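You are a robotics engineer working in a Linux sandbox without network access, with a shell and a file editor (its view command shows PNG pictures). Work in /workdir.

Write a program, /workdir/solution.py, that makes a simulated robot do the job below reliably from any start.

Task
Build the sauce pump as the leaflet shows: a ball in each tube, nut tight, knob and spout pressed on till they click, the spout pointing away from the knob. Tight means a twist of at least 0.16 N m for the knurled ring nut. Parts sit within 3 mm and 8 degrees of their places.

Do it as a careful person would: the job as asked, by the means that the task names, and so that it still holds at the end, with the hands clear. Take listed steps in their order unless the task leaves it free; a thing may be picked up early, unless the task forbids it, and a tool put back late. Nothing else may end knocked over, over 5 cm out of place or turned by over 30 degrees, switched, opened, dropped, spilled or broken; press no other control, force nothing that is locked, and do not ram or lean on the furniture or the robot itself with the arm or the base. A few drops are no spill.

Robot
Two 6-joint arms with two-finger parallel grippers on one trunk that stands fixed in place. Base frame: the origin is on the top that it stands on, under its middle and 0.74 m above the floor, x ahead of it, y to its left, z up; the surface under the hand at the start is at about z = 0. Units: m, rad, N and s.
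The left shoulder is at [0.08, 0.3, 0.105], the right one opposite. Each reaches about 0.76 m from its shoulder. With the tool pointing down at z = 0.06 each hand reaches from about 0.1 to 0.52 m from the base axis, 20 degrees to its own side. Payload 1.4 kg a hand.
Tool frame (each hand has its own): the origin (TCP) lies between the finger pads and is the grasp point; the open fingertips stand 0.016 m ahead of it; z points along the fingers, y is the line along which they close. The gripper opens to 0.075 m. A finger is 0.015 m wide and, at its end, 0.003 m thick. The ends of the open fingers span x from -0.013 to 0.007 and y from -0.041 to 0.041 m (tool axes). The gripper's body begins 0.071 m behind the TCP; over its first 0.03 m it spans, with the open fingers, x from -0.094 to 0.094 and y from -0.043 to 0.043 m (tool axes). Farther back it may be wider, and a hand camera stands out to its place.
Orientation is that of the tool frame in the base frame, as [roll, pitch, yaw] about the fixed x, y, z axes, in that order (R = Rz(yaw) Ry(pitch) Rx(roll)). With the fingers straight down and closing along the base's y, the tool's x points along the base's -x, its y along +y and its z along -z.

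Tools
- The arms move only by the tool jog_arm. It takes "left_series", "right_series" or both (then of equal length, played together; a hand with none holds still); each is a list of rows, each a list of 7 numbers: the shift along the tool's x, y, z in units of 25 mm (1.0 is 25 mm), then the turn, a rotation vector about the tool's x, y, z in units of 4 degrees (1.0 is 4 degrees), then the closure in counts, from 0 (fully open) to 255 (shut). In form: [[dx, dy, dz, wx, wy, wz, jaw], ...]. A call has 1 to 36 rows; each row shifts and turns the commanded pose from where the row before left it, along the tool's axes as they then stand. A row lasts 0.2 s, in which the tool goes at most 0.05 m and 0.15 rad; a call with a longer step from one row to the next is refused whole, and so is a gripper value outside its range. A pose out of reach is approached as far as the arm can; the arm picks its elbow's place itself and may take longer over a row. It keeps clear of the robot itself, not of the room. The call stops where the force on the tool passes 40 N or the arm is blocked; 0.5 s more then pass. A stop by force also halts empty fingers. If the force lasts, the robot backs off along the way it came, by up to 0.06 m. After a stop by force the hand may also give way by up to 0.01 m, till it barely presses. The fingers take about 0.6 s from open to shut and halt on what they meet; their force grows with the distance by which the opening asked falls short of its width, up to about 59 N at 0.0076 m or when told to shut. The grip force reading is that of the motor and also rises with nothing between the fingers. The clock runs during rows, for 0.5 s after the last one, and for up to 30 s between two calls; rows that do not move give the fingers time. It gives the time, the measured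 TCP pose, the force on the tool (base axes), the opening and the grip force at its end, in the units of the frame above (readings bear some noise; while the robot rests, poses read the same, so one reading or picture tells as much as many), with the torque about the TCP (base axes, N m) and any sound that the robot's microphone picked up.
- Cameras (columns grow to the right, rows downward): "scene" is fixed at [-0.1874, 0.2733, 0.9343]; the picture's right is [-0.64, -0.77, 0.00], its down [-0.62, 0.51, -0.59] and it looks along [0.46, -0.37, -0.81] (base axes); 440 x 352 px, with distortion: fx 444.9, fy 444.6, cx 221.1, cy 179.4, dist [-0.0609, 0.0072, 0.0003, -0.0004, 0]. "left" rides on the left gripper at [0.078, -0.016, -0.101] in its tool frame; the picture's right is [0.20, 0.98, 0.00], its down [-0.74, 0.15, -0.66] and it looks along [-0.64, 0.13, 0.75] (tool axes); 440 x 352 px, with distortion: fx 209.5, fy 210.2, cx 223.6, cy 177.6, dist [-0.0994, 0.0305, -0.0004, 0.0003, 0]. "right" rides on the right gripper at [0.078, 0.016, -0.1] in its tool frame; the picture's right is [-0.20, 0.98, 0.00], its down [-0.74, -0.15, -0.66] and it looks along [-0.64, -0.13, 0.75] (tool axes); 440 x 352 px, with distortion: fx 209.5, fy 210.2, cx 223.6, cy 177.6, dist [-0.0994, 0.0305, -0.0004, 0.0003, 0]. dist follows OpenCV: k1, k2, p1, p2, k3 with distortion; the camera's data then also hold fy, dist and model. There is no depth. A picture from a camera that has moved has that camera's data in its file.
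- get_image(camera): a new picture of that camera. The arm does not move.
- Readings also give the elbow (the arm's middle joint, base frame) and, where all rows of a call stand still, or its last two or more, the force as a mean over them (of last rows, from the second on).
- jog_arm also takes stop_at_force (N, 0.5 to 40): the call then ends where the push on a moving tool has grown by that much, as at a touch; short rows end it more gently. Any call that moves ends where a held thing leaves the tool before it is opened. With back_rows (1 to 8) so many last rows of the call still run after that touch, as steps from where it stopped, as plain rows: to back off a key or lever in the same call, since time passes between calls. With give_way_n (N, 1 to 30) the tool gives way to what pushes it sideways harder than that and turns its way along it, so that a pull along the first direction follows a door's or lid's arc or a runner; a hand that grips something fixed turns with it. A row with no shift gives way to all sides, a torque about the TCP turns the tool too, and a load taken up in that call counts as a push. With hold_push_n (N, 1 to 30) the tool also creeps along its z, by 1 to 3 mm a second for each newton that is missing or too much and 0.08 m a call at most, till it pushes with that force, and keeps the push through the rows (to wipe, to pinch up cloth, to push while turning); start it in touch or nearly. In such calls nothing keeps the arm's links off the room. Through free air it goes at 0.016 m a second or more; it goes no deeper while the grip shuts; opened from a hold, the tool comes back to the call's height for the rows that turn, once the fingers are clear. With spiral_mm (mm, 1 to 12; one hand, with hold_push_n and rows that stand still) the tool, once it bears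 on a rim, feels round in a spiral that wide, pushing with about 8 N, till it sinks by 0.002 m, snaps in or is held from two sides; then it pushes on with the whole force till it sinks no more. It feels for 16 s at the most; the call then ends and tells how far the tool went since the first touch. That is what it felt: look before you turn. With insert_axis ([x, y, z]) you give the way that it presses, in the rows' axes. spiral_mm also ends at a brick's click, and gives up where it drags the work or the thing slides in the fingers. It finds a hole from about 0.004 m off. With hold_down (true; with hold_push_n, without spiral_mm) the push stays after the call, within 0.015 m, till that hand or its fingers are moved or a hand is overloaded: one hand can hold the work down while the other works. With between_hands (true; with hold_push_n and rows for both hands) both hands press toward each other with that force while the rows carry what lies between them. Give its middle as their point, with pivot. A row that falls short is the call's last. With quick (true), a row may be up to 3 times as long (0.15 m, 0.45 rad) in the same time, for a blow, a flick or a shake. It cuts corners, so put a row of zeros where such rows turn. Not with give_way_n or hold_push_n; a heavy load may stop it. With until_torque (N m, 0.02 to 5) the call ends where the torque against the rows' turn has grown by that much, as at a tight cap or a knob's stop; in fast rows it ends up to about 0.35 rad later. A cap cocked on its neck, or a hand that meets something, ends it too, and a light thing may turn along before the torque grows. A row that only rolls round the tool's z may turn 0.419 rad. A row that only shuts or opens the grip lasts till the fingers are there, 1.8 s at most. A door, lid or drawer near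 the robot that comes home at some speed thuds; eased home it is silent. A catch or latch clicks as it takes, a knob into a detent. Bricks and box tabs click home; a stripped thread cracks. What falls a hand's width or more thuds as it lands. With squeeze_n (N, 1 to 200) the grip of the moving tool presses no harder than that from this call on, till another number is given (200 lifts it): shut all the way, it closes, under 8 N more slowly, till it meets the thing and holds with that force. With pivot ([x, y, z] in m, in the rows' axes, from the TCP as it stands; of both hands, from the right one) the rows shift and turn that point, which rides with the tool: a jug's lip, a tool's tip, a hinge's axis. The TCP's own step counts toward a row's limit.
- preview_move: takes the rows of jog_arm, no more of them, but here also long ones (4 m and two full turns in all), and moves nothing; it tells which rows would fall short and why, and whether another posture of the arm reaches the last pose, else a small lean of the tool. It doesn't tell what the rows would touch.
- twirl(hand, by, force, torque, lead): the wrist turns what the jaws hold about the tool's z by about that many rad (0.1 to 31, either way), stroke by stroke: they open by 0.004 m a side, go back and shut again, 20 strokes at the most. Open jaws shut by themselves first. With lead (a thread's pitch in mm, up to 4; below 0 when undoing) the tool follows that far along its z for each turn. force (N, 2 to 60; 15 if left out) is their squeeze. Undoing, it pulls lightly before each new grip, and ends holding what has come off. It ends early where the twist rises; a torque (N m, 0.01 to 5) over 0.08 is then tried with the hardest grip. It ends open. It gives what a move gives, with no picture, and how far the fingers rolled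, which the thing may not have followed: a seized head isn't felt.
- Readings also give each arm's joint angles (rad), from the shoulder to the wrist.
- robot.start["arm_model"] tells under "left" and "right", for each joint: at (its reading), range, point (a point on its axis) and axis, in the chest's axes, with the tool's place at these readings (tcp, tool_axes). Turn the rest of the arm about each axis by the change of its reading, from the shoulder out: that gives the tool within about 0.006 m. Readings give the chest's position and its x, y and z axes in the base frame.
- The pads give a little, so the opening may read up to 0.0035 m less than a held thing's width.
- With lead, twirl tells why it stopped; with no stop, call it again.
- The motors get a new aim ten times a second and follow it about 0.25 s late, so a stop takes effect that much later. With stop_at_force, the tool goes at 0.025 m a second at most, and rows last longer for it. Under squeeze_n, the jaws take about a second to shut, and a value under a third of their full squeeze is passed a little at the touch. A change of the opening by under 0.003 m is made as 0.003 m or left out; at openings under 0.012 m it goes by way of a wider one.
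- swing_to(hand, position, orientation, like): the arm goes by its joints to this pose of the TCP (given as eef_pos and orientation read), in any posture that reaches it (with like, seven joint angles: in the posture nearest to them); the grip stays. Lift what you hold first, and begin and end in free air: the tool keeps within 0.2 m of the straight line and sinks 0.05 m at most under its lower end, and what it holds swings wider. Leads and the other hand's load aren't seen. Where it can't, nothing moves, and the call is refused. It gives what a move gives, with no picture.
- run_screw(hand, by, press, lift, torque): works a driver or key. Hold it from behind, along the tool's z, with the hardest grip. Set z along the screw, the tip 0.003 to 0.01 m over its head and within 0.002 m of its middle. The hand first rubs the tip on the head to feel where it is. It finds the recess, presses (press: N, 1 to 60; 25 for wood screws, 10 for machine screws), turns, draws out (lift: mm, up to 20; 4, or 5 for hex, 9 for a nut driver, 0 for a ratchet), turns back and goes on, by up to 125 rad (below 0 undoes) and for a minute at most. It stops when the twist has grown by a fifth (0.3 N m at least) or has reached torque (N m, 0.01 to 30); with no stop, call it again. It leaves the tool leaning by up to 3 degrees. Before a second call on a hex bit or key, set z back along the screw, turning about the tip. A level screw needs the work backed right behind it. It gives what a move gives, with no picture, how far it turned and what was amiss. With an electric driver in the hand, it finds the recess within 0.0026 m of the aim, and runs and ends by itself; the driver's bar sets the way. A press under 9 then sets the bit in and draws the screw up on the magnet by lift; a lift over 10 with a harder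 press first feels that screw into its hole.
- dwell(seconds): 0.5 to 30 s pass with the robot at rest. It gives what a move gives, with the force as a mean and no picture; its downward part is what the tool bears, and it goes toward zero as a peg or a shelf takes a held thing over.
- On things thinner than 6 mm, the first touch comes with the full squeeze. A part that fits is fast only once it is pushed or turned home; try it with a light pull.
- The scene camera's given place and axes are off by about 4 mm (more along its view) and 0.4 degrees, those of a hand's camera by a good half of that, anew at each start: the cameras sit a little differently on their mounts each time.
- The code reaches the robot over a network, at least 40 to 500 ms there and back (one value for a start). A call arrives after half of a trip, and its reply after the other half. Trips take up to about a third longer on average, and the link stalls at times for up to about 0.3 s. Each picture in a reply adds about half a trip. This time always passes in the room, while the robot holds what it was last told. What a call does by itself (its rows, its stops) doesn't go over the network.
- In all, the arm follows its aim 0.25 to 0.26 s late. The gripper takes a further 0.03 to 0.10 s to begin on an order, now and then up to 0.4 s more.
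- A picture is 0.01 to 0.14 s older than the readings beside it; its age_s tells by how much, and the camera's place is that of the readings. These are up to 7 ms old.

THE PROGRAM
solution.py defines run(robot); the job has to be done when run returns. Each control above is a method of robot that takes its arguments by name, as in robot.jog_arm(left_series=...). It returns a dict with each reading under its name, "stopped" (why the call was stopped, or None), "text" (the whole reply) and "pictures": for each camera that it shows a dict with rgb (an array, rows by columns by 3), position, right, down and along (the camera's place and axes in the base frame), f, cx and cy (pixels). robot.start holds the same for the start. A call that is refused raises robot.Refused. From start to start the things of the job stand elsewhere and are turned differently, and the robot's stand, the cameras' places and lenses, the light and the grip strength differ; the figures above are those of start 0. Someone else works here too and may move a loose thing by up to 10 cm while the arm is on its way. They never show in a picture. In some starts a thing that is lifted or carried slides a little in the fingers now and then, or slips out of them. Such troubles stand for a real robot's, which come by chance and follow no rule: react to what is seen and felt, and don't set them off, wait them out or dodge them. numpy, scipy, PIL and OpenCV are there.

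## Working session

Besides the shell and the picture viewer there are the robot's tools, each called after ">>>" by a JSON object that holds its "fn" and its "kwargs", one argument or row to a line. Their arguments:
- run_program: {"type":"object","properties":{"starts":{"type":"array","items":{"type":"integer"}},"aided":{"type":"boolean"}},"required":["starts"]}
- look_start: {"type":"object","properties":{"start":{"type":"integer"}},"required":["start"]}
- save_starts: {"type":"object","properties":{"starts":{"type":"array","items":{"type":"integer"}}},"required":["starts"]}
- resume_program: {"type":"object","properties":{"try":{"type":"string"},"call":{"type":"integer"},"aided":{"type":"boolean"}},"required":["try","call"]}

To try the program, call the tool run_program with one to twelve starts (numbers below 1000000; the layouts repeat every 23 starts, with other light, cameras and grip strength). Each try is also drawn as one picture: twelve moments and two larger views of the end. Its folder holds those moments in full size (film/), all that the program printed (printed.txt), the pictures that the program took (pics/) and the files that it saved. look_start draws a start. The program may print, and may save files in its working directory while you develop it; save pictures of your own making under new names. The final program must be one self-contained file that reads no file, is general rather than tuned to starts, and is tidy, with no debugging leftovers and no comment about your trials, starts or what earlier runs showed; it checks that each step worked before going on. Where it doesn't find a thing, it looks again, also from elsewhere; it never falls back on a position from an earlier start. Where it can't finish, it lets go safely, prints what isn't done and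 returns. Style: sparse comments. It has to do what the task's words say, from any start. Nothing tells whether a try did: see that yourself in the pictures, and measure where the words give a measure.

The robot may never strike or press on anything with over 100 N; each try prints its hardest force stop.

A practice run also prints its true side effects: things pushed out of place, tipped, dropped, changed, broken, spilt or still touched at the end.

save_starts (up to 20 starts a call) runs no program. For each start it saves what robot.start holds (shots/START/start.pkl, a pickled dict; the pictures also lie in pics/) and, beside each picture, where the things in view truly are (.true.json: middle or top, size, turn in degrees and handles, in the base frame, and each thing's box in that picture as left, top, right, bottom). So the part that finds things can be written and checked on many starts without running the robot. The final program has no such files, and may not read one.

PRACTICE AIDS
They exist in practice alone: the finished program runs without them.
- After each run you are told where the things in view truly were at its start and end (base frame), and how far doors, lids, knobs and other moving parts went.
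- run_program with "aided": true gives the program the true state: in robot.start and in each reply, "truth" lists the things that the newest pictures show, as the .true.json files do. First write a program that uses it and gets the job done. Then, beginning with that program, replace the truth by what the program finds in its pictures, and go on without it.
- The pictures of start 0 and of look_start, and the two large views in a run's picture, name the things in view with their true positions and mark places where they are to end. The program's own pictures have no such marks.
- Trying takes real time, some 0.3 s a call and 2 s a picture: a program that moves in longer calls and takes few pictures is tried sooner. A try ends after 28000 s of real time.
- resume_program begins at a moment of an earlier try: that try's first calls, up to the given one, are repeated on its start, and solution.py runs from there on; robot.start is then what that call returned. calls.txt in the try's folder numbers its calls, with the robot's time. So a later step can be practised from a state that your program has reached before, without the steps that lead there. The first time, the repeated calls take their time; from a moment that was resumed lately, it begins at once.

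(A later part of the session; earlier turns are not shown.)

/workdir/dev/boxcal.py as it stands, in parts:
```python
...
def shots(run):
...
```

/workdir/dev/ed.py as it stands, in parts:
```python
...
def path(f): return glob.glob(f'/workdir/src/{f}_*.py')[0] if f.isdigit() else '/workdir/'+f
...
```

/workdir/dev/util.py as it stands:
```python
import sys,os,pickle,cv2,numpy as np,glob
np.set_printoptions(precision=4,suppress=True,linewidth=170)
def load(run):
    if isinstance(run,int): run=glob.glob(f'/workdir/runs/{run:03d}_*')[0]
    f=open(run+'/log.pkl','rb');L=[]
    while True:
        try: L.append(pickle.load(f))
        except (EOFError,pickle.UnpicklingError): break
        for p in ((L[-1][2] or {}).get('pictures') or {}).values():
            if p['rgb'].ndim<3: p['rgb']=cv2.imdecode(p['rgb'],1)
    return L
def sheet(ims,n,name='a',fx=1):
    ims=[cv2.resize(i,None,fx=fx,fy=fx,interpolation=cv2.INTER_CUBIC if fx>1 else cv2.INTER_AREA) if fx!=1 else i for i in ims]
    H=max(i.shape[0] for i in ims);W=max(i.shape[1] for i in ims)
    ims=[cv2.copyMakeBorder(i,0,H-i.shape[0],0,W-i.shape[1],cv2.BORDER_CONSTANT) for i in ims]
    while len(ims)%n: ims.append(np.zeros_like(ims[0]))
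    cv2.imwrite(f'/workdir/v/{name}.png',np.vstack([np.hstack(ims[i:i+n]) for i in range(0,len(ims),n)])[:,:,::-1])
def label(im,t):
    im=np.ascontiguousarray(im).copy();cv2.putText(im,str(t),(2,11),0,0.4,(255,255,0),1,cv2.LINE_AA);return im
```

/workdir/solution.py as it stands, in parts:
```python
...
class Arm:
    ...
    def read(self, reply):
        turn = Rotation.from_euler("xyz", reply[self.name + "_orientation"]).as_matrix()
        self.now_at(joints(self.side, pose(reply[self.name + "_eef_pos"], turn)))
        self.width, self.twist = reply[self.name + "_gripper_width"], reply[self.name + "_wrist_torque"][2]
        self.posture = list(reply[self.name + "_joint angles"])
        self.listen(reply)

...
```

View /workdir/runs/051_start413/film.png

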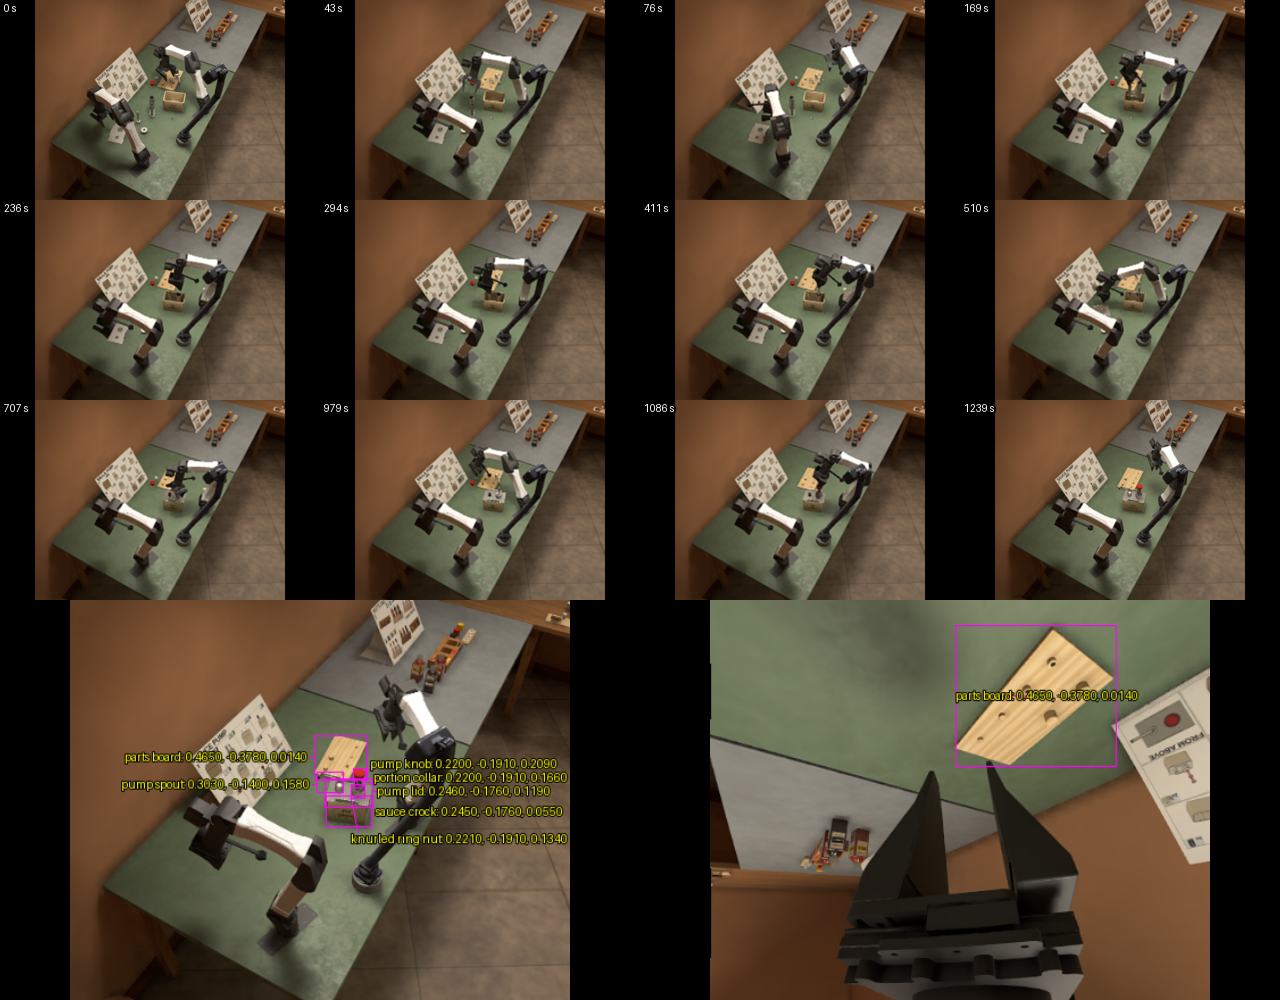

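View /workdir/runs/051_start422/film.png

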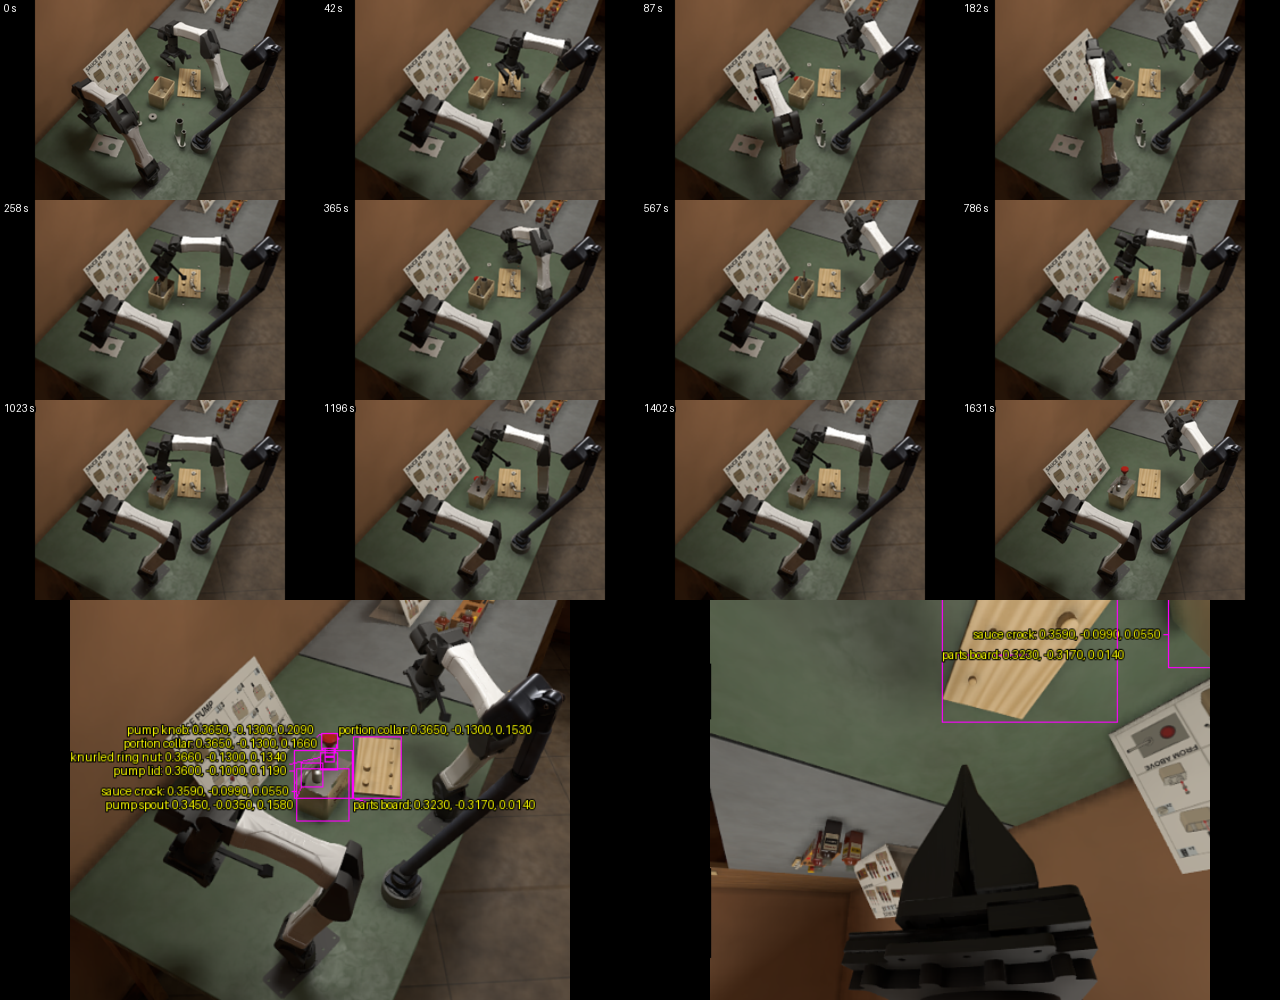

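```bash
cd /workdir; cat runs/051_start413/pics/674_right.json | head -c 600; echo; grep -n swing_to runs/051_start422/calls.txt | tr '\n' ';'; cat > dev/vb.py <<'E'
from util import *
import json
E={400:(.201,-.118,-3),401:(.373,-.123,119),402:(.287,-.097,-48),403:(.353,-.141,-76),404:(.203,-.08,-137),405:(.322,-.152,134),406:(.199,-.065,-135),407:(.177,-.168,85),408:(.28,-.113,58),409:(.27,-.135,-139),410:(.157,-.001,-59),411:(.276,-.031,-49),412:(.256,-.113,44),413:(.22,-.191,33),414:(.366,-.131,105),415:(.209,-.08,-130),416:(.514,.161,-139),417:(.331,-.113,112),418:(.336,-.121,86),419:(.369,-.209,120),420:(.115,-.125,-30),421:(.326,-.102,-138),422:(.365,-.13,103)}
ims=[]
for s,(x,y,a) in E.items():
    d=glob.glob(f'/workdir/runs/05[01]_start{s}')[0];a=np.radians(a)
    tubes=[np.array([x,y,.138]),np.array([x+.0652*np.cos(a),y+.0652*np.sin(a),.138])];hits=[[],[]]
    for f in sorted(glob.glob(d+'/pics/*.json'),key=lambda f:int(os.path.basename(f).split('_')[0])):
        n=int(os.path.basename(f).split('_')[0]);c=json.load(open(f))
        if 'scene' in f or n<70 or 'position' not in c: continue
        p=np.array(c['position'])
        for k,t in enumerate(tubes):
            if np.hypot(*(p-t)[:2])<.03 and .1<p[2]-t[2]<.23:
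                q=np.array([c['right'],c['down'],c['along']])@(t-p);uv=q[:2]/q[2]*c['f']+[c['cx'],c['cy']]
                if 20<uv[0]<420 and 0<uv[1]<170: hits[k].append((n,f,uv))
    h1=hits[1][0] if hits[1] else None
    h0=[h for h in hits[0] if h1 is None or h[0]<h1[0]];h0=h0[-1] if h0 else None
    for h,t in ((h0,'B'),(h1,'S')):
        if h is None: ims.append(np.zeros((160,160,3),np.uint8));continue
        im=cv2.copyMakeBorder(cv2.imread(h[1][:-5]+'.png'),60,60,60,60,0)[:,:,::-1];u,v=np.int32(h[2])+60
        im=np.uint8(255*(im[v-45:v+45,u-45:u+45]/255.)**.6);ims.append(label(cv2.resize(im,(160,160),interpolation=cv2.INTER_CUBIC),f'{s}{t} {h[0]}'))
sheet(ims,8,'balls')
E
dev/py vb.py; cat > /tmp/c.py <<'E'
from util import *
fs=sorted(glob.glob('/workdir/runs/051_start413/pics/*.png'),key=lambda f:int(os.path.basename(f).split('_')[0]))[-14:-2:2]
sheet([label(cv2.imread(f)[:250,:,::-1],os.path.basename(f)) for f in fs],3,'c413')
E
dev/py /tmp/c.py
```

```text
{"position": [0.2342, -0.2205, 0.2747], "right": [-0.9617, -0.1778, -0.2087], "down": [-0.2728, 0.5454, 0.7925], "along": [-0.0272, 0.8191, -0.573], "f": 209.5, "cx": 223.6, "cy": 177.6, "fy": 210.2, "dist": [-0.0994, 0.0305, -0.0004, 0.0003, 0], "model": "radial", "age_s": 0.016}
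1:1 0.8 s swing_to;9:9 14.8 s swing_to;62:62 184.2 s swing_to;64:64 186.0 s swing_to;108:108 278.3 s swing_to;109:109 279.1 s swing_to;129:129 318.4 s swing_to;144:144 348.2 s swing_to;146:146 350.0 s swing_to;190:190 441.0 s swing_to;192:192 442.8 s swing_to;219:219 494.9 s swing_to;221:221 496.7 s swing_to;255:255 558.5 s swing_to;256:256 559.4 s swing_to;324:324 699.4 s swing_to;326:326 701.2 s swing_to;369:369 787.0 s swing_to;370:370 787.8 s swing_to;563:563 1118.5 s swing_to;587:587 1156.0 s swing_to;588:588 1156.8 s swing_to;627:627 1230.8 s swing_to;629:629 1232.6 s swing_to;668:668 1310.7 s swing_to;669:669 1311.5 s swing_to;723:723 1413.8 s swing_to;724:724 1414.6 s swing_to;822:822 1623.0 s swing_to;824:824 1624.8 s swing_to;
```

View /workdir/v/balls.png

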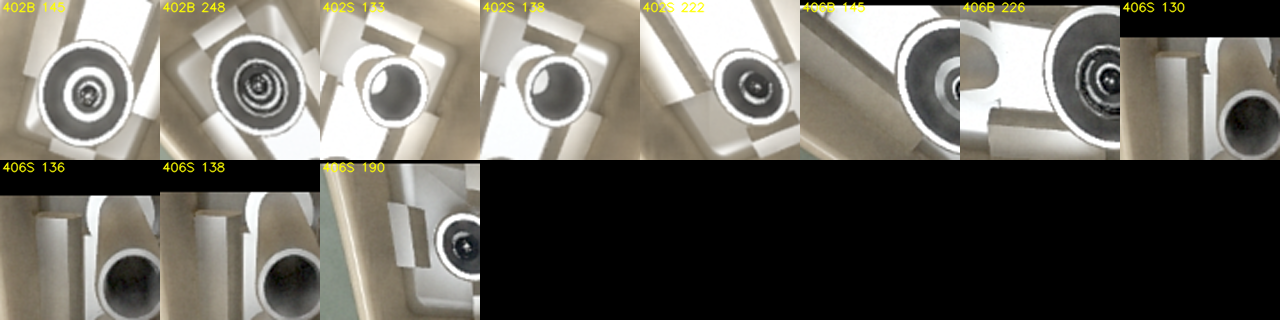

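View /workdir/v/c413.png

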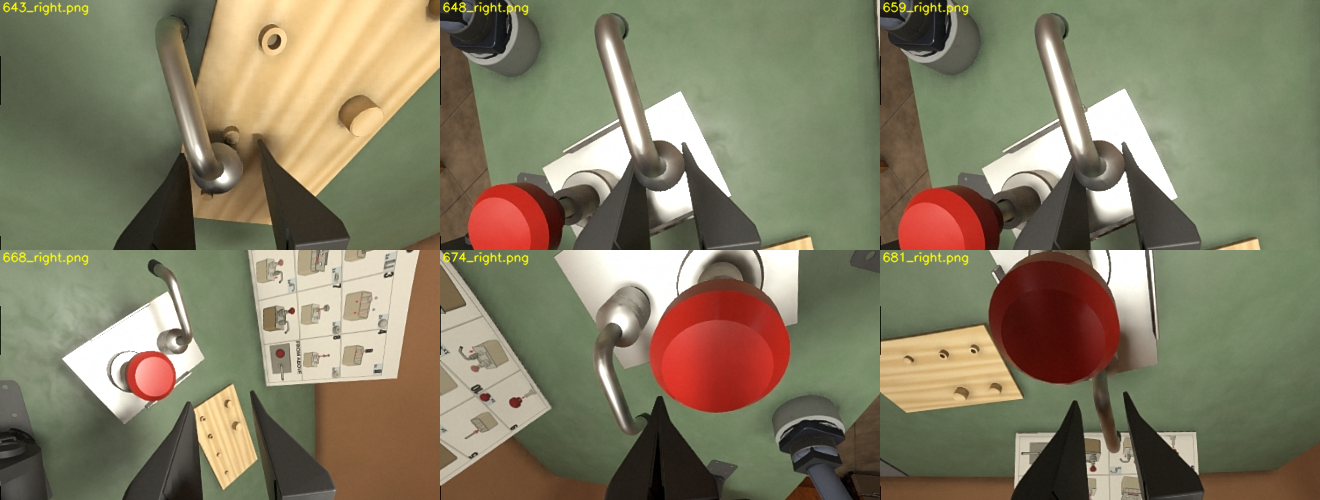

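```bash
cd /workdir; cmp solution.py dev/cand_050.py && echo same; python - <<'E'
s=open('/workdir/dev/vb.py').read()
s=s.replace("for s,(x,y,a) in E.items():","for s,(x,y,a) in [(k,E[k]) for k in (402,406)]:")
i=s.index("    h1=hits[1][0]");j=s.index("        if h is None")
s=s[:i]+"    for h,t in [(h,'B') for h in hits[0][:4]]+[(h,'S') for h in hits[1][:4]]:\n"+s[j:]
open('/workdir/dev/vb2.py','w').write(s)
E
dev/py vb2.py; cat > /tmp/c.py <<'E'
from util import *
d='/workdir/runs/051_start422'
calls=[l.split() for l in open(d+'/calls.txt')];shots=[int(c[0]) for c in calls if c[-1]=='get_image']
fs=[f for f in sorted(glob.glob(d+'/pics/*.png'),key=lambda f:int(os.path.basename(f).split('_')[0])) if not os.path.basename(f).startswith('000')]
print(len(shots),len(fs));ims=[]
for n in (129,563):
    k=np.searchsorted(shots,n)
    for i in (k-2,k-1,k): ims.append(label(cv2.imread(fs[i])[:250,:,::-1],f'call {shots[i]}'))
    print([' '.join(c) for c in calls[n-12:n+3]])
sheet(ims,3,'c422')
E
dev/py /tmp/c.py
```

```text
same
187 187
['118 300.6 s get_image', '119 303.1 s jog_arm', '120 305.5 s jog_arm', '121 307.9 s jog_arm', '122 308.0 s get_image', '123 310.6 s jog_arm', '124 312.9 s jog_arm', '125 313.1 s get_image', '126 315.6 s jog_arm', '127 317.3 s jog_arm', '128 317.4 s get_image', '129 318.4 s swing_to', '130 324.5 s jog_arm', '131 324.6 s get_image', '132 327.6 s jog_arm']
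['552 1099.2 s jog_arm', '553 1100.8 s jog_arm', '554 1102.2 s jog_arm', '555 1103.6 s jog_arm', '556 1105.0 s jog_arm', '557 1106.0 s jog_arm', '558 1107.0 s jog_arm', '559 1110.5 s jog_arm', '560 1112.9 s jog_arm', '561 1114.5 s jog_arm', '562 1117.7 s jog_arm', '563 1118.5 s swing_to', '564 1123.7 s jog_arm', '565 1123.8 s get_image', '566 1127.2 s jog_arm']
```

View /workdir/v/balls.png

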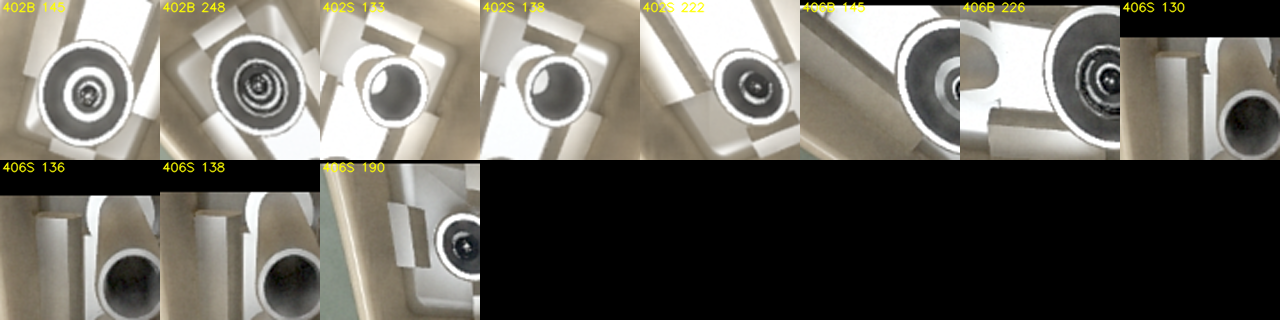

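View /workdir/v/c422.png

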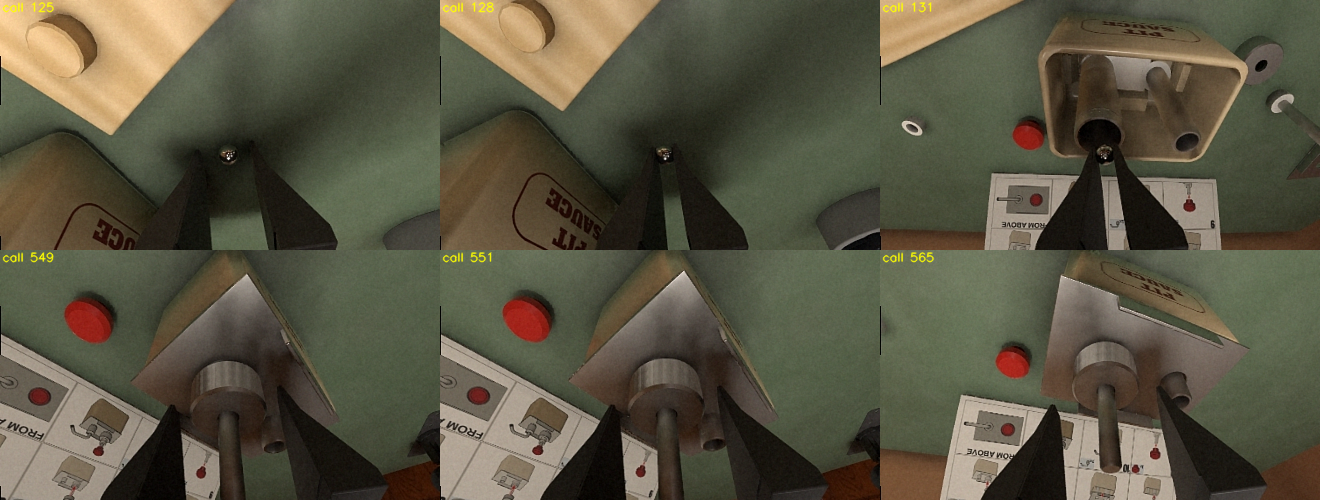

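```bash
cd /workdir; cmp solution.py runs/051_start422/solution.py && cmp solution.py runs/050_start400/solution.py && echo "same as tested"; python -m py_compile solution.py && echo compiles; grep -n "^import\|^from" solution.py; grep -n -i "open(\|pickle\|truth\|imwrite\|debug\|todo\|trial\|start [0-9]" solution.py; grep -n "print(" solution.py; cat runs/05[01]_*/printed.txt | sort | uniq -c
```

```text
same as tested
compiles
6:import contextlib
7:import functools
8:import itertools
10:import cv2
11:import numpy as np
12:from scipy.linalg import block_diag
13:from scipy.sparse.csgraph import dijkstra
14:from scipy.spatial import ConvexHull, cKDTree
15:from scipy.spatial.transform import Rotation
2731:            print(f"Stopped: {trouble}. Not done: {', '.join(name for name, _ in steps[k:-1]) or 'hands clear'}.")
2736:    print("The pump is built.")
     23 The pump is built.
```

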